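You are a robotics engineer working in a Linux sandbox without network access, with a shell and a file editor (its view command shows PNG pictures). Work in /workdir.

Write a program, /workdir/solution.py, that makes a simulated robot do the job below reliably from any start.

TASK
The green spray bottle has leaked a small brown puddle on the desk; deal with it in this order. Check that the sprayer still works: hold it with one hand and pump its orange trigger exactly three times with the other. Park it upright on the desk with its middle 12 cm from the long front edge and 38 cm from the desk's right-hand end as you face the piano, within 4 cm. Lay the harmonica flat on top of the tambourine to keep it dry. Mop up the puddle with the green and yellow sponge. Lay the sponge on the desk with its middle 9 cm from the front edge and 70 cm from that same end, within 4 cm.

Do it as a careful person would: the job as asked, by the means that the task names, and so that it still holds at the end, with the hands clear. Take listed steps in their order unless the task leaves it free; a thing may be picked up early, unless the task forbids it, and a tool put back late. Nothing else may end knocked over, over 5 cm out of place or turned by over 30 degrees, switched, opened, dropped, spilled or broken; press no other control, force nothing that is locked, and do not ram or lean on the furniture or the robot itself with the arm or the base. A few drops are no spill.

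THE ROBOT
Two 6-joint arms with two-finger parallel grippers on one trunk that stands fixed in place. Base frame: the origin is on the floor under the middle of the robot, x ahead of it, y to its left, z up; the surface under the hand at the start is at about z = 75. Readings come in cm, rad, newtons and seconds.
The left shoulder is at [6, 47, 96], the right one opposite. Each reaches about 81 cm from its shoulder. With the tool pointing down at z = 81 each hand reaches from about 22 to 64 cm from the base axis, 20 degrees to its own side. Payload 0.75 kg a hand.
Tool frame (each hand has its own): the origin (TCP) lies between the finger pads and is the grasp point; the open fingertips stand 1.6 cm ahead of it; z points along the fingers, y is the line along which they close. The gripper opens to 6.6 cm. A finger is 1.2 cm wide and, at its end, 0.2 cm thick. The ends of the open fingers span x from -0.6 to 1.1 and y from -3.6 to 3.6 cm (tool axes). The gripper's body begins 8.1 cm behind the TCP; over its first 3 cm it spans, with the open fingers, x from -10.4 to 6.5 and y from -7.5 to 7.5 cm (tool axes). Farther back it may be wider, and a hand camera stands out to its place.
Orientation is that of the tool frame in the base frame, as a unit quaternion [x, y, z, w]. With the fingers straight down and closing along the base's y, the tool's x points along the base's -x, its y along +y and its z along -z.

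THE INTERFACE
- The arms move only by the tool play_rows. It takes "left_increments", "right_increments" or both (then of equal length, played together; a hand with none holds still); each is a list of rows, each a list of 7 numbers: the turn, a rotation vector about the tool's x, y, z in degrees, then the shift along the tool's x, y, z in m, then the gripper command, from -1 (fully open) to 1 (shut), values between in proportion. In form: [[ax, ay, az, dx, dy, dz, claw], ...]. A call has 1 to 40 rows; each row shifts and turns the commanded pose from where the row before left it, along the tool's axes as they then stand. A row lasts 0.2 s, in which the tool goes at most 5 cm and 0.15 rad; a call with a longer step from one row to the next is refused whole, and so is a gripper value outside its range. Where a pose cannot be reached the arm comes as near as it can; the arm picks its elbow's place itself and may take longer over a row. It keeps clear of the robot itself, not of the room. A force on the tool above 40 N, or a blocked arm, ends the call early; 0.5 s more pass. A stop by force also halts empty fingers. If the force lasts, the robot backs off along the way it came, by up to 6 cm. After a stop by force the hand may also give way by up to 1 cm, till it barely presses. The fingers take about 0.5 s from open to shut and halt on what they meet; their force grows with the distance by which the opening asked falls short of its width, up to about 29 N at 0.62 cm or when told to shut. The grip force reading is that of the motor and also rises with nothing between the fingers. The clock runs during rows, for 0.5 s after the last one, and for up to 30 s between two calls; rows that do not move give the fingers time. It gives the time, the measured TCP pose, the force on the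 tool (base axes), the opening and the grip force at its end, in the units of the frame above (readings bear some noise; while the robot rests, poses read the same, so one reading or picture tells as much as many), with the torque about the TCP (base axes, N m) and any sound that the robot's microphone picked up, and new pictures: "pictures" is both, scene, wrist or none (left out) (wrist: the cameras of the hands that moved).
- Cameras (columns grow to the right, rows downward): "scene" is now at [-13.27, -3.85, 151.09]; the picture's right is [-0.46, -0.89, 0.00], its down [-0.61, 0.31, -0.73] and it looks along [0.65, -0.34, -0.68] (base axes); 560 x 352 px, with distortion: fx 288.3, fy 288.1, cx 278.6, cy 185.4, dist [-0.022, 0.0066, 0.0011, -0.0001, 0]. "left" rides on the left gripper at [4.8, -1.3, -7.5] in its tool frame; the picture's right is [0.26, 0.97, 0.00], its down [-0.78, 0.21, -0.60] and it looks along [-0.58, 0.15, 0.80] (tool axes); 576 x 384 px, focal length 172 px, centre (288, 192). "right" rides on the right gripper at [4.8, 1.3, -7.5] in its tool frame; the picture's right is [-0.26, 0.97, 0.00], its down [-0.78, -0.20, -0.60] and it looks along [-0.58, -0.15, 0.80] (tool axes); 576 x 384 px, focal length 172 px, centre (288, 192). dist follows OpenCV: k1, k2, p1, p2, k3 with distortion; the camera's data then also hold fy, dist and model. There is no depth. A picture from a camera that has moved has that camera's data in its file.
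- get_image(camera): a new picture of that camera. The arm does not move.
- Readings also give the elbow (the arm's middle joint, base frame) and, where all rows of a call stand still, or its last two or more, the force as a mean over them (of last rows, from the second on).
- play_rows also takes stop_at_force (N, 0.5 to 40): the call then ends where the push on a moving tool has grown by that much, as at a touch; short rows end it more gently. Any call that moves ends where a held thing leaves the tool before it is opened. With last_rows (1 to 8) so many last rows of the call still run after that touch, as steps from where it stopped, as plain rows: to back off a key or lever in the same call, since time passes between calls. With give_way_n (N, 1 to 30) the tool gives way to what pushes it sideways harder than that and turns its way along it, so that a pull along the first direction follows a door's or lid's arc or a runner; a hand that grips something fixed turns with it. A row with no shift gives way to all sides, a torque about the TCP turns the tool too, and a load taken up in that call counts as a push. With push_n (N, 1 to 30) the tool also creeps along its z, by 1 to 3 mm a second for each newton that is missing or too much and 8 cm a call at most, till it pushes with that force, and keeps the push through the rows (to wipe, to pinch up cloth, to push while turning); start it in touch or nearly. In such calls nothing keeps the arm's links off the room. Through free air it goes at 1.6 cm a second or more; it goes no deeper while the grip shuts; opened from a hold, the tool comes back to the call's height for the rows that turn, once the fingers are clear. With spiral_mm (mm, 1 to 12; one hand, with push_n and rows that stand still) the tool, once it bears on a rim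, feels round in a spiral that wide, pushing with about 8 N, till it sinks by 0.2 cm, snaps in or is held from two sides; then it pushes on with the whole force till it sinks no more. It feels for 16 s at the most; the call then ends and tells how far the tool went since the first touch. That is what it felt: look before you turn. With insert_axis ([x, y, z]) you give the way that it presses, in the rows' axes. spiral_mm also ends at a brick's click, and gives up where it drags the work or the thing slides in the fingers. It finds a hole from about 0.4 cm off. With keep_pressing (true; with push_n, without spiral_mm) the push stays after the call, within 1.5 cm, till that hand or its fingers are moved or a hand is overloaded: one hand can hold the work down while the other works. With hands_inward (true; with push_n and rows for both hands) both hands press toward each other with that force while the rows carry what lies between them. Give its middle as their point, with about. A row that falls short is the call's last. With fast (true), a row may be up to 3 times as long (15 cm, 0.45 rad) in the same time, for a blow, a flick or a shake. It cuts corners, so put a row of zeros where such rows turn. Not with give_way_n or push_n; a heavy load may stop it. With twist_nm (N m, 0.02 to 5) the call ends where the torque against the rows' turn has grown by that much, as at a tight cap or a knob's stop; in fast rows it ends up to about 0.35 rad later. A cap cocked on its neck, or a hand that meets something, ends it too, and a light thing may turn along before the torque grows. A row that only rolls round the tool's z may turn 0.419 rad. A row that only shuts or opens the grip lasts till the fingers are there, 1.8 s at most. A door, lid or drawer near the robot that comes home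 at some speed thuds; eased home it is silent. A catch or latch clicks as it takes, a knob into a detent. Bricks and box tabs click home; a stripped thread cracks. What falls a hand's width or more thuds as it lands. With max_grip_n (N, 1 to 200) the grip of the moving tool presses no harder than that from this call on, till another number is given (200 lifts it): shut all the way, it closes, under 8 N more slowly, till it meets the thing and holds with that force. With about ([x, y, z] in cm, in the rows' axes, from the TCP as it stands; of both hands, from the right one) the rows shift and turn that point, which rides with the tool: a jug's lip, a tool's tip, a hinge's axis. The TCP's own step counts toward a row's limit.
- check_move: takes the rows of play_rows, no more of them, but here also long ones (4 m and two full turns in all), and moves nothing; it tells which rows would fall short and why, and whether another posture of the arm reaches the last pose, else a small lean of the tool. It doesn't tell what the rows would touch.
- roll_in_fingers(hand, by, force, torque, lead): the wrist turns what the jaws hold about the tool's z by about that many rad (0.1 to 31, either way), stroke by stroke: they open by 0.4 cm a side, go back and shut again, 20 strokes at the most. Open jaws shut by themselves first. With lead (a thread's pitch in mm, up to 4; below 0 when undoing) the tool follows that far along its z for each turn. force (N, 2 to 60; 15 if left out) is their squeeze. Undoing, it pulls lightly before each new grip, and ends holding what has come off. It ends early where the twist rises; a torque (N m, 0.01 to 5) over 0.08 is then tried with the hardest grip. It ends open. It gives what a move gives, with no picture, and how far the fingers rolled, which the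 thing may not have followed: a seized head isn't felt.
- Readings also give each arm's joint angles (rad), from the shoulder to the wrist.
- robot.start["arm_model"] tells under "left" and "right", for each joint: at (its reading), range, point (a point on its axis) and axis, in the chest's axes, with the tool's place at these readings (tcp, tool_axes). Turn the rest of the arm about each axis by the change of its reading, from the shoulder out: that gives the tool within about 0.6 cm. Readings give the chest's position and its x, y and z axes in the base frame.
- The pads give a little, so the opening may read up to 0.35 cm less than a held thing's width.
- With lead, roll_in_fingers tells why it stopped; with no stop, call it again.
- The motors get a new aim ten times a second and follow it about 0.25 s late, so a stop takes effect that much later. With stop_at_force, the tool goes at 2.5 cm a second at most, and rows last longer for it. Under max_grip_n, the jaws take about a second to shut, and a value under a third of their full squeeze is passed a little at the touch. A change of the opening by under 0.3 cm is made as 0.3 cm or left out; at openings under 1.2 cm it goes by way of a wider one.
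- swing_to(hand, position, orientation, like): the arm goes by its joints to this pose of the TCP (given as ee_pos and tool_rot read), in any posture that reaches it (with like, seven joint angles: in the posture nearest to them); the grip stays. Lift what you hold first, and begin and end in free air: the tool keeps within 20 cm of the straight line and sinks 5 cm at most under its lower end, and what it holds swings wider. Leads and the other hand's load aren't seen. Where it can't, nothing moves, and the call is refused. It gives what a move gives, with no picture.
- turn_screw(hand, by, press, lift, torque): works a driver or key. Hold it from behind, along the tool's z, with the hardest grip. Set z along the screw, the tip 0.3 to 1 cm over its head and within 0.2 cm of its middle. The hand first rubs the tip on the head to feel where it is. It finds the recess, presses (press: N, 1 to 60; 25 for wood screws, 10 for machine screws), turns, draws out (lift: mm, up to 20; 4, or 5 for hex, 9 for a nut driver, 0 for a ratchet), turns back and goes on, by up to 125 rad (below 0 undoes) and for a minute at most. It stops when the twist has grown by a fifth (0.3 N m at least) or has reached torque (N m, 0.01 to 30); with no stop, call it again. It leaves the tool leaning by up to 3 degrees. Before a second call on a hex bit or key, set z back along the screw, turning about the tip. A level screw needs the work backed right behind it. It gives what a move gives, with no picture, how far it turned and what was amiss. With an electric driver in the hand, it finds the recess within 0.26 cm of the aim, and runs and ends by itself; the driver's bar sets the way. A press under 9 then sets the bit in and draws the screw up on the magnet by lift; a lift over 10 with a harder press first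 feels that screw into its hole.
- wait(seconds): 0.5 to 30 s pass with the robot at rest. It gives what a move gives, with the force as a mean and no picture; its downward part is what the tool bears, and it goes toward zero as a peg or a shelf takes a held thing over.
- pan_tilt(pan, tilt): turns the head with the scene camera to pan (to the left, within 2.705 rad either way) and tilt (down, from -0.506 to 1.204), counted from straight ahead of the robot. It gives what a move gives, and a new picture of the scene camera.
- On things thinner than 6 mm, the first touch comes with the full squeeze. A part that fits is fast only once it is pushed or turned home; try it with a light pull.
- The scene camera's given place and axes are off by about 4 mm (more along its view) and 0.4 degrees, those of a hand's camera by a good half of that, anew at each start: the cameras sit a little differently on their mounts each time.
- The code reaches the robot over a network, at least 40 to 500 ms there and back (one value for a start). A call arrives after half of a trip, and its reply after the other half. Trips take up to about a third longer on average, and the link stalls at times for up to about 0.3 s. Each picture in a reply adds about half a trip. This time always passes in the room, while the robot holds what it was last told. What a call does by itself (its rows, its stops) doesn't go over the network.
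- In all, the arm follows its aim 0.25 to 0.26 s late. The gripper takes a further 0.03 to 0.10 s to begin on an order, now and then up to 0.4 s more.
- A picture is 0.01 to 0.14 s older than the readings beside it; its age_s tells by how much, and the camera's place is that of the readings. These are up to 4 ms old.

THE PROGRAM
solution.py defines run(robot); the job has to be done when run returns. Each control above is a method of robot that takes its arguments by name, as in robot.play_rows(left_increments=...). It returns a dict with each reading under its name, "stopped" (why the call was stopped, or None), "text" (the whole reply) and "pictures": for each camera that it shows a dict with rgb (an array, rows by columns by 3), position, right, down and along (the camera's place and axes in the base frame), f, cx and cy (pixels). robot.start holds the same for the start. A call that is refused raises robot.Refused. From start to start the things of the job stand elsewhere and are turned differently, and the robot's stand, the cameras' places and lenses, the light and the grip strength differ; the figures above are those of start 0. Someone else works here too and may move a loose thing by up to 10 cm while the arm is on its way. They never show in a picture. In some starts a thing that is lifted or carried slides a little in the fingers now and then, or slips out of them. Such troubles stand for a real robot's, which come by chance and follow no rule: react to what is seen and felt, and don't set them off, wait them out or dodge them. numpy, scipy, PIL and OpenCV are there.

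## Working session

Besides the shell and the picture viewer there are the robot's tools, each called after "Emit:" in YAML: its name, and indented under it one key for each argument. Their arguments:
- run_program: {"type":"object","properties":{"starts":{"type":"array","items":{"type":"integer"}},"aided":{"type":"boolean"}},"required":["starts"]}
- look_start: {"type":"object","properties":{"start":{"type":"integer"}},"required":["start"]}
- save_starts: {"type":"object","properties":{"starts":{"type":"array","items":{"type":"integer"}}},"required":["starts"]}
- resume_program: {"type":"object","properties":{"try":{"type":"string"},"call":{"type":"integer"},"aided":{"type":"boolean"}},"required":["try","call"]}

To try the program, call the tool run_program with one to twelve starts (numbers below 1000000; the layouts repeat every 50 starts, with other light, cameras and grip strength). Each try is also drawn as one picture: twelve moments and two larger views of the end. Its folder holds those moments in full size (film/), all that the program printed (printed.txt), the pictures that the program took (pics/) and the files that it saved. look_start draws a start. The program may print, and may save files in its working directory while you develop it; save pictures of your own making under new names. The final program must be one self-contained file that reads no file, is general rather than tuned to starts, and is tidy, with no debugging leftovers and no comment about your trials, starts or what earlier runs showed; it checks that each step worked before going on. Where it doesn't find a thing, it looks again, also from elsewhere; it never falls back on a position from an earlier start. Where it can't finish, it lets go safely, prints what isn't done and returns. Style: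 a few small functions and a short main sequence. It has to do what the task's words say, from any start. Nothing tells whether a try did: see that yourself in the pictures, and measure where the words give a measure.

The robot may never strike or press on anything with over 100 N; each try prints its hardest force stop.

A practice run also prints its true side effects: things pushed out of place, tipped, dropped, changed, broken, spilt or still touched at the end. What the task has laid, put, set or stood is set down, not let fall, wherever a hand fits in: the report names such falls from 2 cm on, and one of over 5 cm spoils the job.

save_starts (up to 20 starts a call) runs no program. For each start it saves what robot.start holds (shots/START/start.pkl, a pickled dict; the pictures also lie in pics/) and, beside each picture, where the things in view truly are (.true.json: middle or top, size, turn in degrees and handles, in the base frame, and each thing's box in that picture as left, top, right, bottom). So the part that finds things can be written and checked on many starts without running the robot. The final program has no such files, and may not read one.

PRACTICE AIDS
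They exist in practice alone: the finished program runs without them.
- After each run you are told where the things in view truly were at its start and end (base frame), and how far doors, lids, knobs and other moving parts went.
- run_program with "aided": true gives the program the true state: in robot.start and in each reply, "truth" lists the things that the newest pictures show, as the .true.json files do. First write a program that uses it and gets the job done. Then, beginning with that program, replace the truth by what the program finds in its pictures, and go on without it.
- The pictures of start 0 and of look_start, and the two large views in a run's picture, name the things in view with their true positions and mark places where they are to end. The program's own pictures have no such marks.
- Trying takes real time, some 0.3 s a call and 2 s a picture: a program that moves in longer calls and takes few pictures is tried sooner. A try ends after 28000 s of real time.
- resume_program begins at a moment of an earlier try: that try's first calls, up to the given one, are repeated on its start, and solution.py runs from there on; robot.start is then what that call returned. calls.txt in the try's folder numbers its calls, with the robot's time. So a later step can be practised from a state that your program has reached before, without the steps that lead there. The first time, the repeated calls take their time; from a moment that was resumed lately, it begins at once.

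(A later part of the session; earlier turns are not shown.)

```bash
cd /workdir; python3 -c "
import pickle,json,glob
for s in range(30):
    d=pickle.load(open(f'shots/{s}/start.pkl','rb'))
    th={}
    for c in ['scene','left','right']:
        for t in json.load(open(f'shots/{s}/pics/000_{c}.true.json'))['things']: th[t['name']]=t
    print(s,d['left_ee_pos'],d['right_ee_pos'],d['head pan, tilt'],d['chest position'])
    for n,t in th.items():
        print('    ',n,t.get('centre',t.get('top')),t.get('size'),t.get('yaw'),t.get('corners',''))
"
mkdir -p tmp; python3 -c "
import pickle,cv2,numpy as np
for k in range(3):
    ims=[pickle.load(open(f'shots/{s}/start.pkl','rb'))['pictures']['scene']['rgb'] for s in range(k*9,k*9+9)]
    m=np.vstack([np.hstack(ims[i*3:i*3+3]) for i in range(3)])
    cv2.imwrite(f'tmp/m{k}.png',m[...,::-1])
"
```

```text
0 [28.16, 6.95, 105.59] [35.53, -22.03, 99.21] [-0.478, 0.752] [0.0, -0.0, 95.99]
     plant mister [37.6, -18.0, 86.2] [9.9, 5.2, 22.5] -168.0 
     desk front strip [36.5, 45.0, 75.0] [216.0, 23.0] -90.0 
     harmonica [47.0, -5.0, 76.0] [10.2, 2.8, 2.1] -90.0 
     tambourine [60.5, -19.1, 77.4] [20.6, 20.5, 4.8] -90.0 
     sponge [43.1, 16.6, 76.6] None None [[48.3, 18.0, 75.3], [43.8, 21.9, 75.3], [37.9, 15.2, 76.7], [42.4, 11.2, 75.3]]
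     water jug [58.0, -42.0, 82.2] [17.3, 12.0, 14.5] 110.0 
     wireless headphones [61.0, 7.0, 78.7] [16.5, 18.3, 7.3] -90.0 
1 [33.36, 11.98, 103.08] [33.66, -11.0, 102.8] [-0.244, 0.895] [0.01, 0.0, 96.01]
     plant mister [27.9, -2.2, 86.2] [9.9, 5.2, 22.5] 8.0 
     plant mister trigger [24.8, -2.6, 93.0] None None 
     desk front strip [36.5, 55.0, 75.0] [216.0, 23.0] -90.0 
     harmonica [46.6, -2.2, 76.0] [10.2, 2.8, 2.1] 96.0 
     tambourine [60.5, -9.0, 77.4] [20.6, 20.5, 4.8] -90.0 
     sponge [26.4, 19.8, 76.6] None None [[30.9, 16.8, 75.3], [27.5, 25.1, 75.3], [21.9, 22.8, 77.9], [25.3, 14.5, 76.7]]
     wireless headphones [61.0, 17.0, 78.7] [16.5, 18.3, 7.3] -90.0 
     water jug [58.0, -32.0, 82.2] [17.3, 12.0, 14.5] 110.0 
2 [30.62, 17.84, 107.05] [32.45, -14.11, 99.6] [-0.187, 0.97] [-0.0, -0.01, 96.01]
     plant mister [22.5, -5.4, 86.2] [9.9, 5.2, 22.5] -10.0 
     plant mister trigger [19.4, -4.9, 93.0] None None 
     desk front strip [31.5, 55.0, 75.0] [216.0, 23.0] -90.0 
     harmonica [42.0, 5.0, 76.0] [10.2, 2.8, 2.1] -90.0 
     tambourine [55.5, -9.7, 77.4] [20.6, 20.5, 4.8] -87.0 
     sponge [31.6, 25.8, 76.6] None None [[37.0, 26.2, 77.9], [33.3, 30.9, 76.7], [26.2, 25.4, 75.3], [29.9, 20.7, 76.7]]
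     water jug [53.0, -32.0, 82.2] [17.3, 12.0, 14.5] 110.0 
     wireless headphones [56.0, 17.0, 78.7] [16.5, 18.3, 7.3] -90.0 
     yellow memory stick [60.5, 30.0, 75.4] [1.8, 0.9, 5.3] -90.0 
3 [26.05, 12.71, 107.81] [32.44, -14.14, 102.22] [-0.501, 1.016] [-0.0, -0.0, 95.99]
     plant mister [44.2, -8.6, 86.2] [9.9, 5.2, 22.5] 115.0 
     plant mister trigger [45.5, -11.4, 93.0] None None 
     desk front strip [36.5, 55.0, 75.0] [216.0, 23.0] -90.0 
     harmonica [47.7, 9.9, 76.0] [10.2, 2.8, 2.1] -98.0 
     tambourine [62.4, -6.2, 77.4] [20.6, 20.5, 4.8] 0.0 
     sponge [28.3, 13.6, 76.6] None None [[32.9, 16.4, 77.9], [27.5, 18.9, 75.3], [23.7, 10.8, 75.3], [29.1, 8.3, 76.7]]
     water jug [58.0, -32.0, 82.2] [17.3, 12.0, 14.5] 110.0 
     wireless headphones [61.0, 17.0, 78.7] [16.5, 18.3, 7.3] -90.0 
4 [30.56, 18.0, 107.37] [39.28, -14.24, 96.65] [-0.119, 0.864] [0.0, -0.02, 95.99]
     plant mister [31.1, -8.4, 86.2] [9.9, 5.2, 22.5] 18.0 
     plant mister trigger [28.2, -9.3, 93.0] None None 
     desk front strip [31.5, 55.0, 75.0] [216.0, 23.0] -90.0 
     harmonica [42.0, 5.0, 76.0] [10.2, 2.8, 2.1] -90.0 
     tambourine [55.5, -9.1, 77.4] [20.6, 20.5, 4.8] -90.0 
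     sponge [30.8, 31.0, 76.6] None None [[36.2, 31.5, 76.7], [32.4, 36.2, 75.3], [25.4, 30.5, 75.3], [29.3, 25.8, 75.3]]
     water jug [53.0, -32.0, 82.2] [17.3, 12.0, 14.5] 110.0 
     wireless headphones [56.0, 17.0, 78.7] [16.5, 18.3, 7.3] -90.0 
     pencil [70.5, -3.5, 75.4] [17.2, 0.8, 0.8] -97.0 
     water bottle [47.2, -55.8, 85.6] [6.4, 6.4, 21.3] -90.0 
     marker pen [77.5, -5.0, 75.9] [13.5, 2.0, 1.8] -74.0 
5 [34.2, 9.16, 100.09] [34.91, -23.03, 100.56] [-0.375, 0.892] [-0.01, -0.01, 96.0]
     plant mister [28.9, -13.7, 86.2] [9.9, 5.2, 22.5] -22.0 
     plant mister trigger [26.1, -12.5, 93.0] None None 
     desk front strip [31.5, 50.0, 75.0] [216.0, 23.0] -90.0 
     harmonica [42.0, 0.0, 76.0] [10.2, 2.8, 2.1] -90.0 
     tambourine [55.5, -14.1, 77.4] [20.6, 20.5, 4.8] -90.0 
     sponge [30.3, 25.3, 76.6] None None [[35.4, 26.9, 75.3], [30.7, 30.7, 75.3], [25.2, 23.7, 76.7], [29.9, 19.9, 75.3]]
     wireless headphones [56.0, 12.0, 78.7] [16.5, 18.3, 7.3] -90.0 
     water jug [53.0, -37.0, 82.2] [17.3, 12.0, 14.5] 110.0 
     yellow memory stick [60.5, 25.0, 75.4] [1.8, 0.9, 5.3] -90.0 
     lid [47.2, -60.8, 96.0] [3.2, 3.2, 1.3] -90.0 
     blue memory stick [60.5, 29.0, 75.4] [1.8, 0.9, 5.3] -90.0 
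     water bottle [47.2, -60.8, 85.6] [6.4, 6.4, 21.3] -90.0 
6 [34.78, 6.77, 96.66] [31.24, -16.61, 106.07] [-0.161, 0.918] [-0.01, 0.01, 96.01]
     plant mister [43.7, -24.5, 86.2] [9.9, 5.2, 22.5] -116.0 
     plant mister trigger [45.0, -21.8, 93.0] None None 
     desk front strip [36.5, 50.0, 75.0] [216.0, 23.0] -90.0 
     harmonica [47.0, 0.0, 76.0] [10.2, 2.8, 2.1] -90.0 
     tambourine [60.5, -14.1, 77.4] [20.6, 20.5, 4.8] -90.0 
     sponge [43.2, 20.8, 76.6] None None [[48.6, 20.6, 75.3], [45.5, 25.7, 75.3], [37.8, 21.0, 76.7], [40.9, 15.9, 75.3]]
     wireless headphones [61.0, 12.0, 78.7] [16.5, 18.3, 7.3] -90.0 
     yellow memory stick [65.5, 25.0, 75.4] [1.8, 0.9, 5.3] -90.0 
     water jug [58.0, -37.0, 82.2] [17.3, 12.0, 14.5] 110.0 
     blue memory stick [65.5, 29.0, 75.4] [1.8, 0.9, 5.3] -90.0 
7 [34.48, 7.77, 96.62] [45.05, -28.25, 100.45] [-0.213, 0.864] [-0.02, 0.0, 96.0]
     plant mister [31.6, -15.5, 86.2] [9.9, 5.2, 22.5] 120.0 
     plant mister trigger [33.2, -18.2, 93.0] None None 
     desk front strip [31.5, 50.0, 75.0] [216.0, 23.0] -90.0 
     harmonica [42.0, 0.0, 76.0] [10.2, 2.8, 2.1] -90.0 
     tambourine [55.5, -14.0, 77.4] [20.6, 20.5, 4.8] -90.0 
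     sponge [39.3, 14.0, 76.6] None None [[44.5, 15.5, 77.9], [39.9, 19.4, 76.7], [34.1, 12.5, 75.3], [38.7, 8.6, 76.7]]
     water jug [53.0, -37.0, 82.2] [17.3, 12.0, 14.5] 110.0 
     wireless headphones [56.0, 12.0, 78.7] [16.5, 18.3, 7.3] -90.0 
     lid [47.2, -60.8, 96.0] [3.2, 3.2, 1.3] -90.0 
     water bottle [47.2, -60.8, 85.6] [6.4, 6.4, 21.3] -90.0 
     yellow memory stick [60.5, 25.0, 75.4] [1.8, 0.9, 5.3] -90.0 
     blue memory stick [60.5, 29.0, 75.4] [1.8, 0.9, 5.3] -90.0 
     pencil [70.5, -8.5, 75.4] [17.2, 0.8, 0.8] -97.0 
     dust cloth [77.1, -45.1, 75.3] None None [[92.6, -61.4, 75.3], [92.8, -29.0, 75.3], [60.5, -28.2, 75.3], [60.3, -60.5, 75.3]]
     b six piano key [76.8, 13.6, 83.8] None None 
     a six piano key [76.9, 16.1, 83.7] None None 
8 [27.16, 10.25, 108.21] [38.08, -17.19, 96.72] [-0.401, 0.915] [-0.01, -0.0, 95.99]
     plant mister [26.4, -10.4, 86.2] [9.9, 5.2, 22.5] -41.0 
     plant mister trigger [24.0, -8.3, 93.0] None None 
     desk front strip [31.5, 55.0, 75.0] [216.0, 23.0] -90.0 
     harmonica [42.0, 5.0, 76.0] [10.2, 2.8, 2.1] -90.0 
     tambourine [55.5, -9.1, 77.4] [20.6, 20.5, 4.8] -90.0 
     sponge [25.3, 19.6, 76.6] None None [[30.6, 18.6, 75.3], [28.2, 24.1, 76.7], [20.0, 20.6, 77.9], [22.4, 15.1, 75.3]]
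     water jug [53.0, -32.0, 82.2] [17.3, 12.0, 14.5] 110.0 
     wireless headphones [56.0, 17.0, 78.7] [16.5, 18.3, 7.3] -90.0 
     pencil [70.5, -3.5, 75.4] [17.2, 0.8, 0.8] -97.0 
     water bottle [47.2, -55.8, 85.6] [6.4, 6.4, 21.3] -90.0 
9 [31.85, 15.52, 104.01] [26.85, -11.06, 106.75] [-0.209, 0.859] [0.01, -0.0, 96.02]
     plant mister [30.7, -11.6, 86.2] [9.9, 5.2, 22.5] -96.0 
     plant mister trigger [31.0, -8.5, 93.0] None None 
     desk front strip [36.5, 55.0, 75.0] [216.0, 23.0] -90.0 
     harmonica [47.0, 5.0, 76.0] [10.2, 2.8, 2.1] -90.0 
     tambourine [60.5, -9.1, 77.4] [20.6, 20.5, 4.8] -90.0 
     sponge [40.8, 22.3, 76.6] None None [[45.6, 24.8, 75.3], [36.7, 25.7, 76.7], [36.0, 19.8, 75.3], [45.0, 18.9, 75.3]]
     wireless headphones [61.0, 17.0, 78.7] [16.5, 18.3, 7.3] -90.0 
10 [33.09, 12.75, 101.26] [32.57, -13.98, 103.99] [-0.279, 0.983] [-0.02, -0.02, 96.0]
     plant mister [32.4, -16.8, 86.2] [9.9, 5.2, 22.5] -67.0 
     plant mister trigger [31.2, -14.0, 93.0] None None 
     desk front strip [31.5, 50.0, 75.0] [216.0, 23.0] -90.0 
     harmonica [42.0, 0.0, 76.0] [10.2, 2.8, 2.1] -90.0 
     tambourine [55.5, -14.1, 77.4] [20.6, 20.5, 4.8] -90.0 
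     sponge [36.3, 27.9, 76.6] None None [[40.3, 24.3, 76.7], [38.1, 33.0, 77.9], [32.3, 31.5, 75.3], [34.5, 22.8, 75.3]]
     wireless headphones [56.0, 12.0, 78.7] [16.5, 18.3, 7.3] -90.0 
     water jug [53.0, -37.0, 82.2] [17.3, 12.0, 14.5] 110.0 
     yellow memory stick [60.5, 25.0, 75.4] [1.8, 0.9, 5.3] -90.0 
     blue memory stick [60.5, 29.0, 75.4] [1.8, 0.9, 5.3] -90.0 
11 [32.74, 13.55, 103.53] [37.48, -18.53, 102.11] [-0.476, 0.902] [0.01, 0.01, 96.0]
     plant mister [25.1, -10.7, 86.2] [9.9, 5.2, 22.5] -166.0 
     desk front strip [31.5, 50.0, 75.0] [216.0, 23.0] -90.0 
     harmonica [42.9, 3.6, 76.0] [10.2, 2.8, 2.1] -79.0 
     tambourine [55.5, -14.1, 77.4] [20.6, 20.5, 4.8] -90.0 
     sponge [24.9, 17.2, 76.6] None None [[29.5, 14.4, 75.3], [25.7, 22.5, 75.3], [20.3, 20.0, 75.3], [24.1, 11.9, 76.7]]
     water jug [53.0, -37.0, 82.2] [17.3, 12.0, 14.5] 110.0 
     wireless headphones [56.0, 12.0, 78.7] [16.5, 18.3, 7.3] -90.0 
     yellow memory stick [60.5, 25.0, 75.4] [1.8, 0.9, 5.3] -90.0 
     blue memory stick [60.5, 29.0, 75.4] [1.8, 0.9, 5.3] -90.0 
     pencil [70.5, -8.5, 75.4] [17.2, 0.8, 0.8] -97.0 
12 [33.72, 10.78, 98.95] [36.92, -19.65, 102.35] [-0.127, 1.021] [0.01, -0.01, 96.0]
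     plant mister [43.1, -19.7, 86.2] [9.9, 5.2, 22.5] -56.0 
     plant mister trigger [41.4, -17.2, 93.0] None None 
     desk front strip [36.5, 50.0, 75.0] [216.0, 23.0] -90.0 
     harmonica [47.8, 4.9, 76.0] [10.2, 2.8, 2.1] 94.0 
     tambourine [60.5, -14.1, 77.4] [20.6, 20.5, 4.8] -90.0 
     sponge [43.6, 17.0, 76.6] None None [[48.4, 19.4, 75.3], [39.6, 20.6, 76.7], [38.8, 14.6, 75.3], [47.6, 13.4, 75.3]]
     wireless headphones [61.0, 12.0, 78.7] [16.5, 18.3, 7.3] -90.0 
     water jug [58.0, -37.0, 82.2] [17.3, 12.0, 14.5] 110.0 
     yellow memory stick [65.5, 25.0, 75.4] [1.8, 0.9, 5.3] -90.0 
     blue memory stick [65.5, 29.0, 75.4] [1.8, 0.9, 5.3] -90.0 
     lid [52.2, -60.8, 96.0] [3.2, 3.2, 1.3] -90.0 
13 [34.06, 9.67, 100.7] [30.36, -18.29, 108.37] [-0.452, 0.981] [-0.0, 0.01, 96.0]
     plant mister [36.2, -15.2, 86.2] [9.9, 5.2, 22.5] -142.0 
     plant mister trigger [38.6, -13.3, 93.0] None None 
     desk front strip [36.5, 50.0, 75.0] [216.0, 23.0] -90.0 
     harmonica [47.0, 0.0, 76.0] [10.2, 2.8, 2.1] -90.0 
     tambourine [60.5, -14.1, 77.4] [20.6, 20.5, 4.8] -90.0 
     sponge [25.3, 13.1, 76.6] None None [[28.3, 8.6, 75.3], [28.3, 17.6, 75.3], [22.3, 17.6, 77.9], [22.3, 8.6, 77.9]]
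     wireless headphones [61.0, 12.0, 78.7] [16.5, 18.3, 7.3] -90.0 
     water jug [58.0, -37.0, 82.2] [17.3, 12.0, 14.5] 110.0 
     yellow memory stick [65.5, 25.0, 75.4] [1.8, 0.9, 5.3] -90.0 
     blue memory stick [65.5, 29.0, 75.4] [1.8, 0.9, 5.3] -90.0 
14 [33.87, 10.46, 102.47] [35.88, -21.47, 101.79] [-0.445, 0.927] [0.02, -0.02, 96.01]
     plant mister [29.2, -19.1, 86.2] [9.9, 5.2, 22.5] 157.0 
     desk front strip [31.5, 50.0, 75.0] [216.0, 23.0] -90.0 
     harmonica [42.0, 0.0, 76.0] [10.2, 2.8, 2.1] -90.0 
     tambourine [56.4, -8.9, 77.4] [20.6, 20.5, 4.8] -177.0 
     sponge [31.7, 16.4, 76.6] None None [[35.0, 20.7, 77.9], [29.0, 21.1, 75.3], [28.4, 12.1, 75.3], [34.4, 11.7, 76.7]]
     wireless headphones [56.0, 12.0, 78.7] [16.5, 18.3, 7.3] -90.0 
     water jug [53.0, -37.0, 82.2] [17.3, 12.0, 14.5] 110.0 
     yellow memory stick [60.5, 25.0, 75.4] [1.8, 0.9, 5.3] -90.0 
     lid [47.2, -60.8, 96.0] [3.2, 3.2, 1.3] -90.0 
     blue memory stick [60.5, 29.0, 75.4] [1.8, 0.9, 5.3] -90.0 
     water bottle [47.2, -60.8, 85.6] [6.4, 6.4, 21.3] -90.0 
15 [32.43, 14.22, 104.32] [32.1, -14.99, 106.24] [-0.19, 0.991] [0.0, 0.01, 96.01]
     plant mister [30.1, -12.5, 86.2] [9.9, 5.2, 22.5] -42.0 
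     plant mister trigger [27.8, -10.5, 93.0] None None 
     desk front strip [36.5, 55.0, 75.0] [216.0, 23.0] -90.0 
     harmonica [47.0, 5.0, 76.0] [10.2, 2.8, 2.1] -90.0 
     tambourine [60.7, -6.2, 77.4] [20.6, 20.5, 4.8] -92.0 
     sponge [40.1, 32.0, 76.6] None None [[44.9, 34.4, 75.3], [36.0, 35.5, 75.3], [35.3, 29.5, 76.7], [44.2, 28.5, 77.9]]
     wireless headphones [61.0, 17.0, 78.7] [16.5, 18.3, 7.3] -90.0 
     water jug [58.0, -32.0, 82.2] [17.3, 12.0, 14.5] 110.0 
16 [28.67, 4.23, 104.28] [32.81, -25.95, 109.12] [-0.257, 0.827] [0.01, -0.0, 96.01]
     plant mister [38.0, -29.0, 86.2] [9.9, 5.2, 22.5] -103.0 
     plant mister trigger [38.7, -26.0, 93.0] None None 
     desk front strip [31.5, 45.0, 75.0] [216.0, 23.0] -90.0 
     harmonica [35.5, -13.1, 76.0] [10.2, 2.8, 2.1] 174.0 
     tambourine [55.5, -19.1, 77.4] [20.6, 20.5, 4.8] -90.0 
     sponge [39.8, 12.1, 76.6] None None [[45.1, 12.9, 75.3], [41.1, 17.3, 75.3], [34.5, 11.3, 77.9], [38.5, 6.9, 75.3]]
     wireless headphones [56.0, 7.0, 78.7] [16.5, 18.3, 7.3] -90.0 
     water jug [53.0, -42.0, 82.2] [17.3, 12.0, 14.5] 110.0 
     lid [47.2, -65.8, 96.0] [3.2, 3.2, 1.3] -90.0 
     yellow memory stick [60.5, 20.0, 75.4] [1.8, 0.9, 5.3] -90.0 
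17 [36.39, 20.48, 101.45] [33.92, -10.07, 101.73] [-0.278, 0.958] [-0.0, 0.0, 95.99]
     plant mister [40.1, -9.4, 86.2] [9.9, 5.2, 22.5] 87.0 
     plant mister trigger [39.9, -12.5, 93.0] None None 
     desk front strip [31.5, 55.0, 75.0] [216.0, 23.0] -90.0 
     harmonica [42.0, 5.0, 76.0] [10.2, 2.8, 2.1] -90.0 
     tambourine [55.5, -9.0, 77.4] [20.6, 20.5, 4.8] -90.0 
     sponge [29.9, 28.1, 76.6] None None [[35.0, 26.3, 77.9], [33.5, 32.1, 75.3], [24.8, 29.9, 75.3], [26.3, 24.1, 76.7]]
     wireless headphones [56.0, 17.0, 78.7] [16.5, 18.3, 7.3] -90.0 
     water jug [53.0, -32.0, 82.2] [17.3, 12.0, 14.5] 110.0 
     yellow memory stick [60.5, 30.0, 75.4] [1.8, 0.9, 5.3] -90.0 
     blue memory stick [60.5, 34.0, 75.4] [1.8, 0.9, 5.3] -90.0 
     mug [56.0, 52.0, 79.7] [11.6, 7.8, 9.5] -60.0 
     b six piano key [76.8, 18.6, 83.8] None None 
     a six piano key [76.9, 21.1, 83.8] None None 
     g six piano key [77.0, 23.6, 83.8] None None 
     f six piano key [77.1, 26.1, 83.8] None None 
18 [34.85, 5.89, 96.62] [40.84, -38.15, 104.14] [-0.236, 0.908] [0.0, 0.0, 95.98]
     plant mister [25.8, -23.4, 86.2] [9.9, 5.2, 22.5] -163.0 
     plant mister trigger [28.8, -22.5, 93.0] None None 
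     desk front strip [31.5, 45.0, 75.0] [216.0, 23.0] -90.0 
     harmonica [42.6, 3.4, 76.0] [10.2, 2.8, 2.1] 88.0 
     tambourine [53.2, -16.9, 77.4] [20.6, 20.5, 4.8] 3.0 
     sponge [31.4, 9.2, 76.6] None None [[35.8, 12.3, 75.3], [30.3, 14.5, 76.7], [27.0, 6.1, 77.9], [32.5, 3.9, 75.3]]
     water jug [53.0, -42.0, 82.2] [17.3, 12.0, 14.5] 110.0 
     wireless headphones [56.0, 7.0, 78.7] [16.5, 18.3, 7.3] -90.0 
     lid [47.2, -65.8, 96.0] [3.2, 3.2, 1.3] -90.0 
     water bottle [47.2, -65.8, 85.6] [6.4, 6.4, 21.3] -90.0 
     yellow memory stick [60.5, 20.0, 75.4] [1.8, 0.9, 5.3] -90.0 
     blue memory stick [60.5, 24.0, 75.4] [1.8, 0.9, 5.3] -90.0 
     b six piano key [76.8, 8.6, 83.7] None None 
     a six piano key [76.9, 11.1, 83.8] None None 
     c seven piano key [77.6, 6.4, 83.7] None None 
     g six piano key [77.0, 13.6, 83.8] None None 
19 [28.0, 7.58, 105.59] [31.19, -16.68, 105.44] [-0.585, 0.93] [0.01, 0.01, 96.0]
     plant mister [32.6, -16.1, 86.2] [9.9, 5.2, 22.5] 99.0 
     plant mister trigger [33.1, -19.2, 93.0] None None 
     desk front strip [31.5, 50.0, 75.0] [216.0, 23.0] -90.0 
     harmonica [42.0, 0.0, 76.0] [10.2, 2.8, 2.1] -90.0 
     tambourine [55.5, -14.1, 77.4] [20.6, 20.5, 4.8] -90.0 
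     sponge [31.6, 13.3, 76.6] None None [[36.9, 12.4, 77.9], [34.5, 17.9, 75.3], [26.3, 14.2, 75.3], [28.7, 8.7, 75.3]]
     wireless headphones [56.0, 12.0, 78.7] [16.5, 18.3, 7.3] -90.0 
     water jug [53.0, -37.0, 82.2] [17.3, 12.0, 14.5] 110.0 
20 [34.63, 7.49, 102.77] [26.34, -12.12, 109.36] [-0.232, 0.948] [-0.0, 0.01, 96.01]
     plant mister [45.0, -13.7, 86.2] [9.9, 5.2, 22.5] 89.0 
     plant mister trigger [44.9, -16.7, 93.0] None None 
     desk front strip [36.5, 50.0, 75.0] [216.0, 23.0] -90.0 
     harmonica [47.0, 0.0, 76.0] [10.2, 2.8, 2.1] -90.0 
     tambourine [60.5, -14.1, 77.4] [20.6, 20.5, 4.8] -90.0 
     sponge [44.3, 19.0, 76.6] None None [[49.6, 18.2, 75.3], [43.0, 24.2, 75.3], [39.0, 19.7, 75.3], [45.6, 13.8, 76.7]]
     wireless headphones [61.0, 12.0, 78.7] [16.5, 18.3, 7.3] -90.0 
     yellow memory stick [65.5, 25.0, 75.4] [1.8, 0.9, 5.3] -90.0 
21 [34.88, 5.91, 96.59] [30.68, -17.67, 108.47] [-0.239, 0.883] [-0.0, 0.0, 96.0]
     plant mister [41.8, -17.5, 86.2] [9.9, 5.2, 22.5] 132.0 
     plant mister trigger [43.8, -19.8, 93.0] None None 
     desk front strip [36.5, 50.0, 75.0] [216.0, 23.0] -90.0 
     harmonica [47.0, 0.0, 76.0] [10.2, 2.8, 2.1] -90.0 
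     tambourine [60.5, -14.1, 77.4] [20.6, 20.5, 4.8] -90.0 
     sponge [28.3, 6.9, 76.6] None None [[32.9, 9.7, 75.3], [23.9, 10.0, 75.3], [23.7, 4.0, 75.3], [32.7, 3.7, 76.7]]
     wireless headphones [61.0, 12.0, 78.7] [16.5, 18.3, 7.3] -90.0 
     yellow memory stick [65.5, 25.0, 75.4] [1.8, 0.9, 5.3] -90.0 
     blue memory stick [65.5, 29.0, 75.4] [1.8, 0.9, 5.3] -90.0 
     water jug [58.0, -37.0, 82.2] [17.3, 12.0, 14.5] 110.0 
22 [33.15, 12.42, 102.31] [31.36, -16.47, 107.45] [-0.309, 0.785] [-0.01, -0.01, 95.99]
     plant mister [44.2, -16.9, 86.2] [9.9, 5.2, 22.5] 94.0 
     plant mister trigger [44.4, -19.9, 93.0] None None 
     desk front strip [36.5, 50.0, 75.0] [216.0, 23.0] -90.0 
     harmonica [47.0, 0.0, 76.0] [10.2, 2.8, 2.1] -90.0 
     tambourine [60.5, -14.1, 77.4] [20.6, 20.5, 4.8] -90.0 
     sponge [43.4, 19.5, 76.6] None None [[48.6, 20.9, 75.3], [40.1, 23.8, 75.3], [38.2, 18.1, 76.7], [46.7, 15.2, 77.9]]
     wireless headphones [61.0, 12.0, 78.7] [16.5, 18.3, 7.3] -90.0 
     water jug [58.0, -37.0, 82.2] [17.3, 12.0, 14.5] 110.0 
     yellow memory stick [65.5, 25.0, 75.4] [1.8, 0.9, 5.3] -90.0 
23 [34.51, 7.95, 99.7] [35.8, -21.63, 104.61] [-0.232, 0.901] [-0.0, 0.01, 95.99]
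     plant mister [24.0, -15.1, 86.2] [9.9, 5.2, 22.5] -161.0 
     plant mister trigger [26.9, -14.1, 93.0] None None 
     desk front strip [31.5, 50.0, 75.0] [216.0, 23.0] -90.0 
     harmonica [42.0, 0.0, 76.0] [10.2, 2.8, 2.1] -90.0 
     tambourine [55.5, -14.1, 77.4] [20.6, 20.5, 4.8] -90.0 
     sponge [29.2, 16.9, 76.6] None None [[33.5, 20.2, 75.3], [27.8, 22.1, 75.3], [24.9, 13.6, 77.9], [30.6, 11.7, 75.3]]
     wireless headphones [56.0, 12.0, 78.7] [16.5, 18.3, 7.3] -90.0 
     water jug [53.0, -37.0, 82.2] [17.3, 12.0, 14.5] 110.0 
     yellow memory stick [60.5, 25.0, 75.4] [1.8, 0.9, 5.3] -90.0 
     blue memory stick [60.5, 29.0, 75.4] [1.8, 0.9, 5.3] -90.0 
     lid [47.2, -60.8, 96.0] [3.2, 3.2, 1.3] -90.0 
24 [27.25, 9.95, 108.21] [35.36, -22.38, 106.38] [-0.258, 0.986] [-0.01, -0.01, 96.01]
     plant mister [22.5, -9.7, 86.2] [9.9, 5.2, 22.5] 3.0 
     plant mister trigger [19.5, -9.9, 93.0] None None 
     desk front strip [31.5, 50.0, 75.0] [216.0, 23.0] -90.0 
     harmonica [43.7, 7.3, 76.0] [10.2, 2.8, 2.1] 85.0 
     tambourine [57.3, -13.9, 77.4] [20.6, 20.5, 4.8] -91.0 
     sponge [30.9, 15.9, 76.6] None None [[36.3, 16.1, 77.9], [32.8, 20.9, 75.3], [25.5, 15.7, 75.3], [29.0, 10.8, 75.3]]
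     water jug [53.0, -37.0, 82.2] [17.3, 12.0, 14.5] 110.0 
     wireless headphones [56.0, 12.0, 78.7] [16.5, 18.3, 7.3] -90.0 
     lid [47.2, -60.8, 96.0] [3.2, 3.2, 1.3] -90.0 
25 [34.36, 8.46, 101.43] [46.85, -30.99, 99.51] [-0.382, 1.08] [0.01, 0.01, 96.01]
     plant mister [29.1, -6.8, 86.2] [9.9, 5.2, 22.5] 82.0 
     plant mister trigger [28.7, -9.9, 93.0] None None 
     desk front strip [36.5, 50.0, 75.0] [216.0, 23.0] -90.0 
     harmonica [44.8, -12.0, 76.0] [10.2, 2.8, 2.1] 67.0 
     tambourine [60.5, -14.0, 77.4] [20.6, 20.5, 4.8] -90.0 
     sponge [33.1, 16.0, 76.6] None None [[38.2, 14.3, 75.3], [36.6, 20.1, 75.3], [28.0, 17.7, 76.7], [29.6, 11.9, 75.3]]
     water jug [58.0, -37.0, 82.2] [17.3, 12.0, 14.5] 110.0 
     lid [52.2, -60.8, 96.0] [3.2, 3.2, 1.3] -90.0 
     wireless headphones [61.0, 12.0, 78.7] [16.5, 18.3, 7.3] -90.0 
     water bottle [52.2, -60.8, 85.6] [6.4, 6.4, 21.3] -90.0 
     yellow memory stick [65.5, 25.0, 75.4] [1.8, 0.9, 5.3] -90.0 
     pencil [75.5, -8.5, 75.4] [17.2, 0.8, 0.8] -97.0 
26 [34.44, 7.83, 96.58] [35.16, -22.68, 101.18] [-0.281, 0.972] [-0.02, -0.0, 96.0]
     plant mister [24.0, -14.2, 86.2] [9.9, 5.2, 22.5] -67.0 
     plant mister trigger [22.8, -11.4, 93.0] None None 
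     desk front strip [31.5, 50.0, 75.0] [216.0, 23.0] -90.0 
     harmonica [43.6, 5.0, 76.0] [10.2, 2.8, 2.1] -93.0 
     tambourine [55.5, -14.1, 77.4] [20.6, 20.5, 4.8] -90.0 
     sponge [36.7, 20.5, 76.6] None None [[41.6, 18.3, 76.7], [36.9, 25.9, 77.9], [31.8, 22.7, 75.3], [36.5, 15.1, 75.3]]
     wireless headphones [56.0, 12.0, 78.7] [16.5, 18.3, 7.3] -90.0 
     water jug [53.0, -37.0, 82.2] [17.3, 12.0, 14.5] 110.0 
     yellow memory stick [60.5, 25.0, 75.4] [1.8, 0.9, 5.3] -90.0 
     blue memory stick [60.5, 29.0, 75.4] [1.8, 0.9, 5.3] -90.0 
     lid [47.2, -60.8, 96.0] [3.2, 3.2, 1.3] -90.0 
     water bottle [47.2, -60.8, 85.6] [6.4, 6.4, 21.3] -90.0 
     b six piano key [76.8, 13.6, 83.8] None None 
     pencil [70.5, -8.5, 75.4] [17.2, 0.8, 0.8] -97.0 
27 [33.9, 10.3, 101.98] [39.11, -27.03, 100.18] [-0.435, 0.942] [-0.02, -0.0, 96.01]
     plant mister [37.9, -12.0, 86.2] [9.9, 5.2, 22.5] 110.0 
     plant mister trigger [39.0, -14.9, 93.0] None None 
     desk front strip [31.5, 50.0, 75.0] [216.0, 23.0] -90.0 
     harmonica [42.0, 0.0, 76.0] [10.2, 2.8, 2.1] -90.0 
     tambourine [56.4, -12.6, 77.4] [20.6, 20.5, 4.8] -91.0 
     sponge [35.2, 17.9, 76.6] None None [[40.6, 17.8, 75.3], [33.2, 22.9, 75.3], [29.8, 18.0, 75.3], [37.1, 12.9, 76.7]]
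     water jug [53.0, -37.0, 82.2] [17.3, 12.0, 14.5] 110.0 
     wireless headphones [56.0, 12.0, 78.7] [16.5, 18.3, 7.3] -90.0 
     lid [47.2, -60.8, 96.0] [3.2, 3.2, 1.3] -90.0 
     water bottle [47.2, -60.8, 85.6] [6.4, 6.4, 21.3] -90.0 
     yellow memory stick [60.5, 25.0, 75.4] [1.8, 0.9, 5.3] -90.0 
     blue memory stick [60.5, 29.0, 75.4] [1.8, 0.9, 5.3] -90.0 
     pencil [70.5, -8.5, 75.4] [17.2, 0.8, 0.8] -97.0 
28 [34.17, 9.36, 100.71] [39.51, -46.92, 100.31] [-0.286, 1.004] [-0.02, -0.01, 96.02]
     plant mister [21.7, -11.2, 86.2] [9.9, 5.2, 22.5] -125.0 
     desk front strip [31.5, 50.0, 75.0] [216.0, 23.0] -90.0 
     harmonica [38.8, -11.7, 76.0] [10.2, 2.8, 2.1] 69.0 
     tambourine [56.5, -14.7, 77.4] [20.6, 20.5, 4.8] -1.0 
     sponge [36.4, 10.2, 76.6] None None [[41.1, 12.9, 76.7], [32.1, 13.5, 77.9], [31.7, 7.5, 75.3], [40.7, 6.9, 75.3]]
     lid [47.2, -60.8, 96.0] [3.2, 3.2, 1.3] -90.0 
     water bottle [47.2, -60.8, 85.6] [6.4, 6.4, 21.3] -90.0 
     water jug [53.0, -37.0, 82.2] [17.3, 12.0, 14.5] 110.0 
     wireless headphones [56.0, 12.0, 78.7] [16.5, 18.3, 7.3] -90.0 
     yellow memory stick [60.5, 25.0, 75.4] [1.8, 0.9, 5.3] -90.0 
     blue memory stick [60.5, 29.0, 75.4] [1.8, 0.9, 5.3] -90.0 
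29 [34.34, 8.69, 101.62] [34.23, -23.98, 101.28] [-0.101, 0.833] [-0.01, 0.02, 96.0]
     plant mister [23.2, -11.5, 86.2] [9.9, 5.2, 22.5] -80.0 
     plant mister trigger [22.6, -8.4, 93.0] None None 
     desk front strip [31.5, 50.0, 75.0] [216.0, 23.0] -90.0 
     harmonica [42.9, 5.7, 76.0] [10.2, 2.8, 2.1] -93.0 
     tambourine [57.2, -13.3, 77.4] [20.6, 20.5, 4.8] 92.0 
     sponge [33.1, 12.0, 76.6] None None [[38.3, 13.5, 75.3], [29.7, 16.2, 76.7], [27.9, 10.4, 75.3], [36.5, 7.8, 75.3]]
     wireless headphones [56.0, 12.0, 78.7] [16.5, 18.3, 7.3] -90.0 
     water jug [53.0, -37.0, 82.2] [17.3, 12.0, 14.5] 110.0 
     lid [47.2, -60.8, 96.0] [3.2, 3.2, 1.3] -90.0 
     yellow memory stick [60.5, 25.0, 75.4] [1.8, 0.9, 5.3] -90.0 
     blue memory stick [60.5, 29.0, 75.4] [1.8, 0.9, 5.3] -90.0 
     water bottle [47.2, -60.8, 85.6] [6.4, 6.4, 21.3] -90.0 
```

View /workdir/tmp/m0.png

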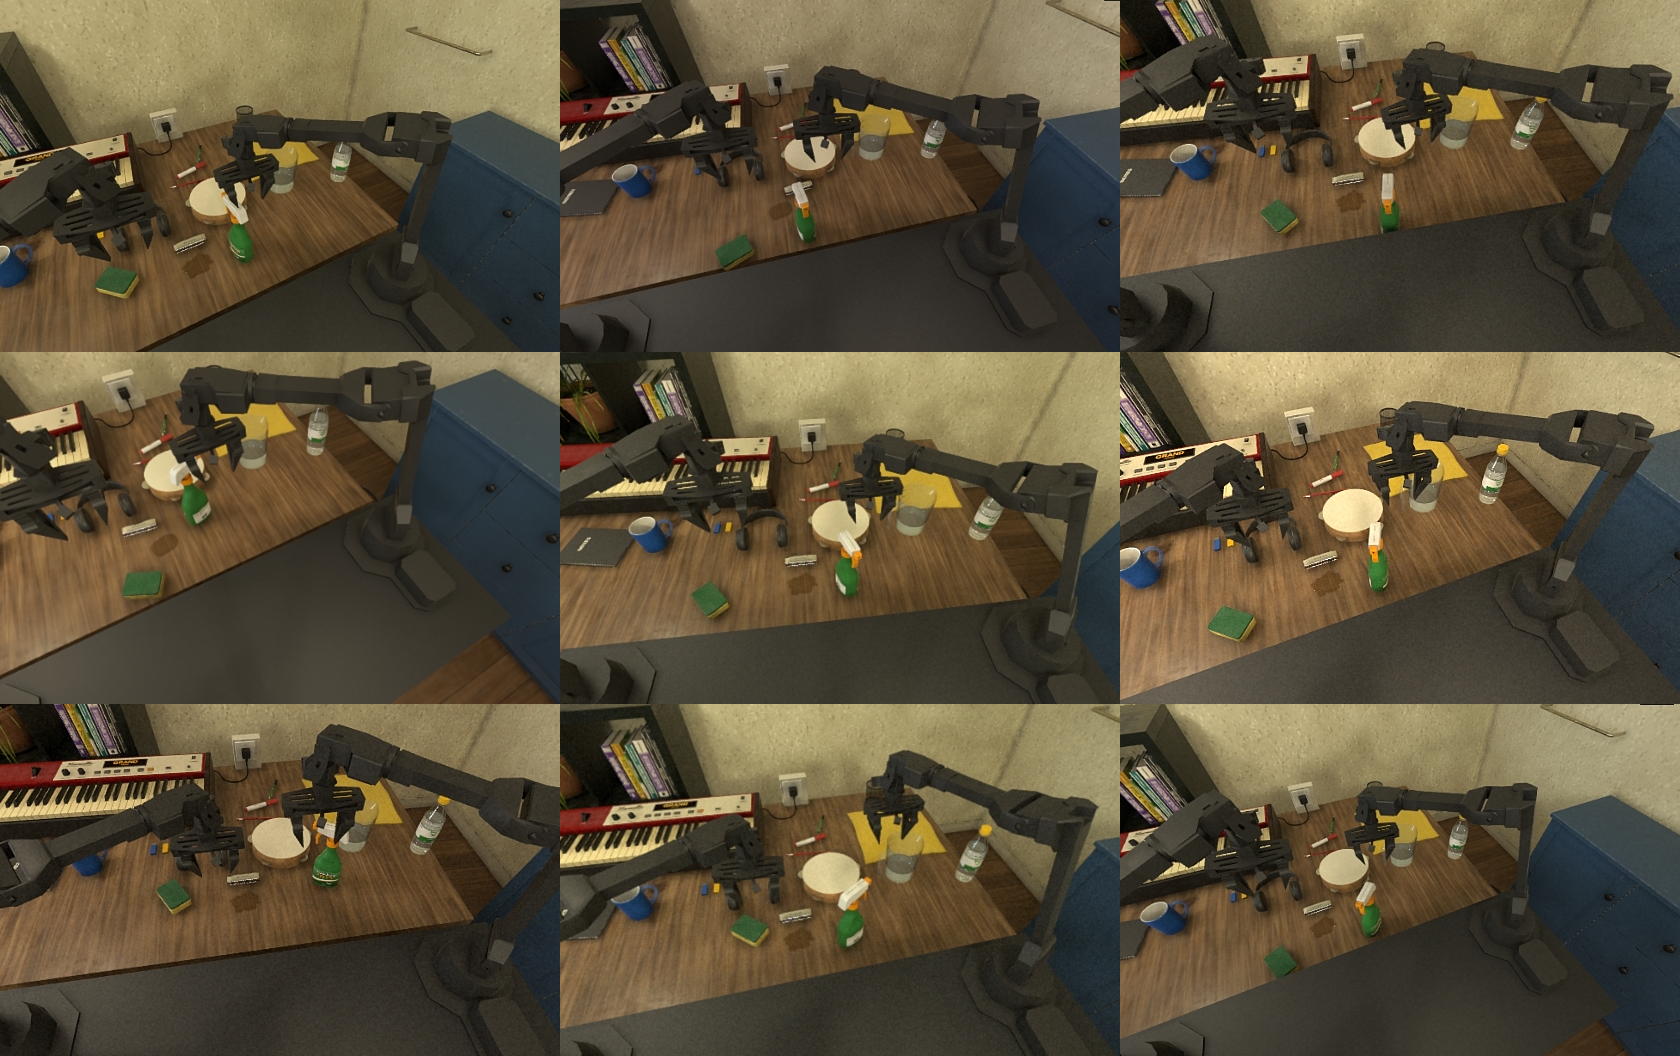

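```bash
cd /workdir; python3 -c "
import pickle,cv2,numpy as np,json
tiles=[]
for s in range(30):
    d=pickle.load(open(f'shots/{s}/start.pkl','rb'))
    for c in ['left','right']:
        for t in json.load(open(f'shots/{s}/pics/000_{c}.true.json'))['things']:
            if t['name']=='plant mister' and 'box' in t:
                l,tp,r,b=t['box']
                if max(r-l,b-tp)>130:
                    cx,cy=(l+r)//2,(tp+b)//2; h=110
                    im=cv2.copyMakeBorder(d['pictures'][c]['rgb'],h,h,h,h,0)[cy:cy+2*h,cx:cx+2*h]
                    im=cv2.resize(im,(330,330),interpolation=cv2.INTER_CUBIC)
                    cv2.putText(im,f'{s}{c[0]} {t[\"yaw\"]}',(5,15),0,0.5,(255,255,0))
                    tiles.append(im)
print(len(tiles))
tiles=tiles[:15]
m=np.vstack([np.hstack(tiles[i*5:i*5+5]) for i in range(len(tiles)//5)])
cv2.imwrite('tmp/b.png',m[...,::-1])
"
```

```text
17
```

View /workdir/tmp/b.png

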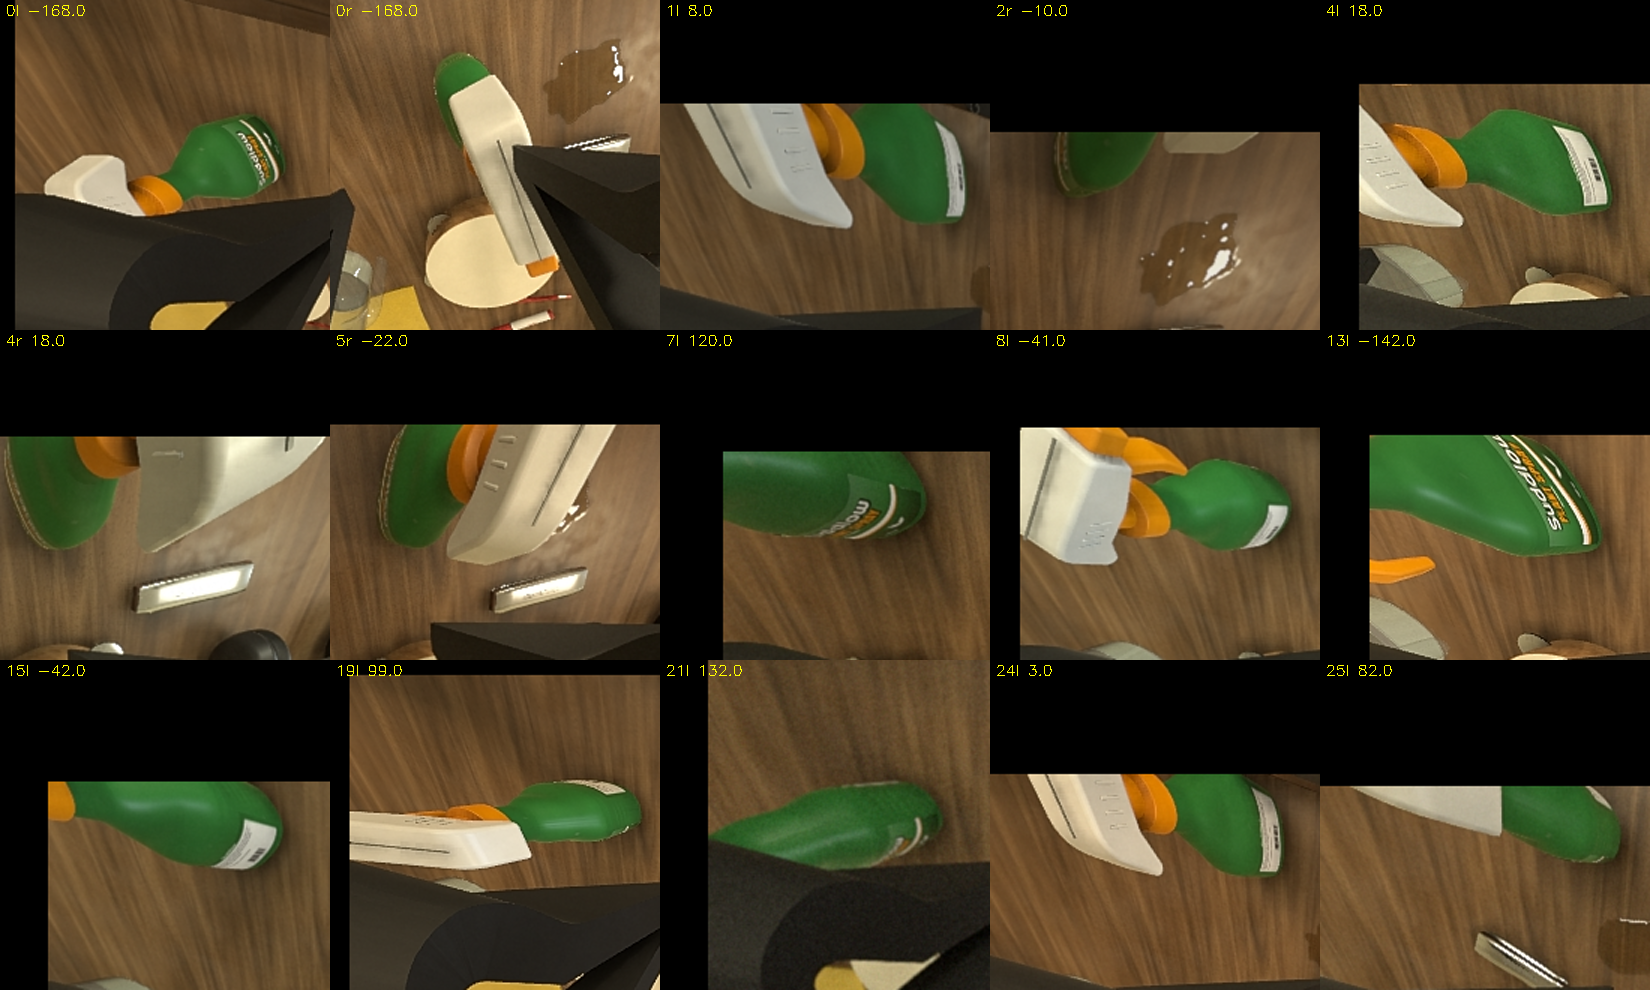

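```bash
mkdir -p /workdir/dev; cd /workdir; cat > dev/x_base.py <<'EOF'
import numpy as np, cv2, pickle
from scipy.spatial.transform import Rotation as Rot
np.set_printoptions(precision=2, suppress=True, linewidth=150)
def unit(v):
    v=np.asarray(v,float); return v/np.linalg.norm(v)
def frame(z,y):
    z=unit(z); y=unit(np.asarray(y,float)-np.dot(y,z)*z); return np.column_stack([np.cross(y,z),y,z])
DOWN=frame([0,0,-1],[0,1,0])
class X:
    def __init__(s,robot):
        s.r=robot; s.last=robot.start; s.log=[]; s.grip={'left':-1,'right':-1}
        s.cmd={h:s.pose(h) for h in ('left','right')}
    def pose(s,h):
        return np.array(s.last[h+'_ee_pos'],float), Rot.from_quat(s.last[h+'_tool_rot']).as_matrix()
    def keep(s,rep,tag=''):
        if 'left_ee_pos' in rep: s.last=rep
        s.log.append((tag,dict(rep),{h:(c[0].copy(),c[1].copy()) for h,c in s.cmd.items()}))
        if rep.get('stopped'): print('STOP',tag,rep['stopped'])
        return rep
    def rows(s,h,p,R,step=3.0,turn=0.12):
        p0,R0=s.cmd[h]; p=np.asarray(p,float)
        w=Rot.from_matrix(R0.T@R).as_rotvec()
        n=int(max(1,np.ceil(np.linalg.norm(p-p0)/step),np.ceil(np.linalg.norm(w)/turn)))
        out=[]
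        for k in range(n):
            Rk=R0@Rot.from_rotvec(w*k/n).as_matrix()
            out.append([*np.degrees(w/n),*(Rk.T@(p-p0)/n/100),s.grip[h]])
        return [[float(v) for v in r] for r in out]
    def move(s,h,p,R=None,step=3.0,tag='',**kw):
        R=s.cmd[h][1] if R is None else R
        rows=s.rows(h,p,R,step); s.cmd[h]=(np.asarray(p,float),R)
        for i in range(0,len(rows),40):
            rep=s.keep(s.r.play_rows(**{h+'_increments':rows[i:i+40]},**kw),tag)
        return rep
    def jaw(s,h,g,n=4,**kw):
        s.grip[h]=g
        return s.keep(s.r.play_rows(**{h+'_increments':[[0,0,0,0,0,0,g]]*n},**kw),'jaw')
    def swing(s,h,p,R,**kw):
        s.cmd[h]=(np.asarray(p,float),R)
        return s.keep(s.r.swing_to(hand=h,position=[float(v) for v in p],orientation=[float(v) for v in Rot.from_matrix(R).as_quat()],**kw),'swing')
    def pic(s,c,tag=''):
        return s.keep(s.r.get_image(camera=c),tag)['pictures'][c]
    def err(s,h,tag=''):
        p,R=s.pose(h); c=s.cmd[h]
        print(tag,h,'p',p,'dp',p-c[0],'dR',np.degrees(Rot.from_matrix(R@c[1].T).as_rotvec()),'F',s.last[h+'_contact_force'],'w',s.last[h+'_width'],s.last[h+'_gripper_force'])
    def thing(s,n):
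        for _,rep,_ in reversed([('',s.r.start,0)]+s.log):
            for t in rep.get('truth') or []:
                if t['name']==n: return t
    def save(s): pickle.dump((s.r.start,s.log),open('log.pkl','wb'))
EOF
cat > dev/e1.py <<'EOF'
def run(robot):
    x=X(robot)
    print(type(robot.start['truth']), str(robot.start['truth'])[:300])
    for i in range(3):
        x.jaw('left',-1,2); x.err('left','zero')
    r=x.move('right',[35.5,-22,112]); x.err('right'); print(r['text'], list(r.keys()))
    x.move('right',[25,-45,112],DOWN); x.err('right')
    x.move('left',[28,35,112],DOWN); x.err('left')
    r=x.keep(robot.pan_tilt(pan=-0.2,tilt=0.95),'scene'); print(list(r.keys()))
    r=x.keep(robot.get_image(camera='left')); print(list(r.keys()), r['text'])
    b=x.thing('plant mister'); c=np.array(b['centre']); a=np.radians(b['yaw'])
    side=np.array([-np.sin(a),np.cos(a),0]); side*=np.sign(side[1])
    R=frame(-side,np.cross([0,0,1],-side))
    print(R)
    x.move('left',c+side*25+[0,0,20],R); x.err('left')
    for d,z in [(20,8),(12,8),(7,8),(7,12),(7,2)]:
        x.move('left',c+side*d+[0,0,z],R); x.err('left'); x.pic('left','side')
    x.pic('scene','s')
    x.save()
EOF
cat dev/x_base.py dev/e1.py > solution.py
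```

```text
(no output)
```

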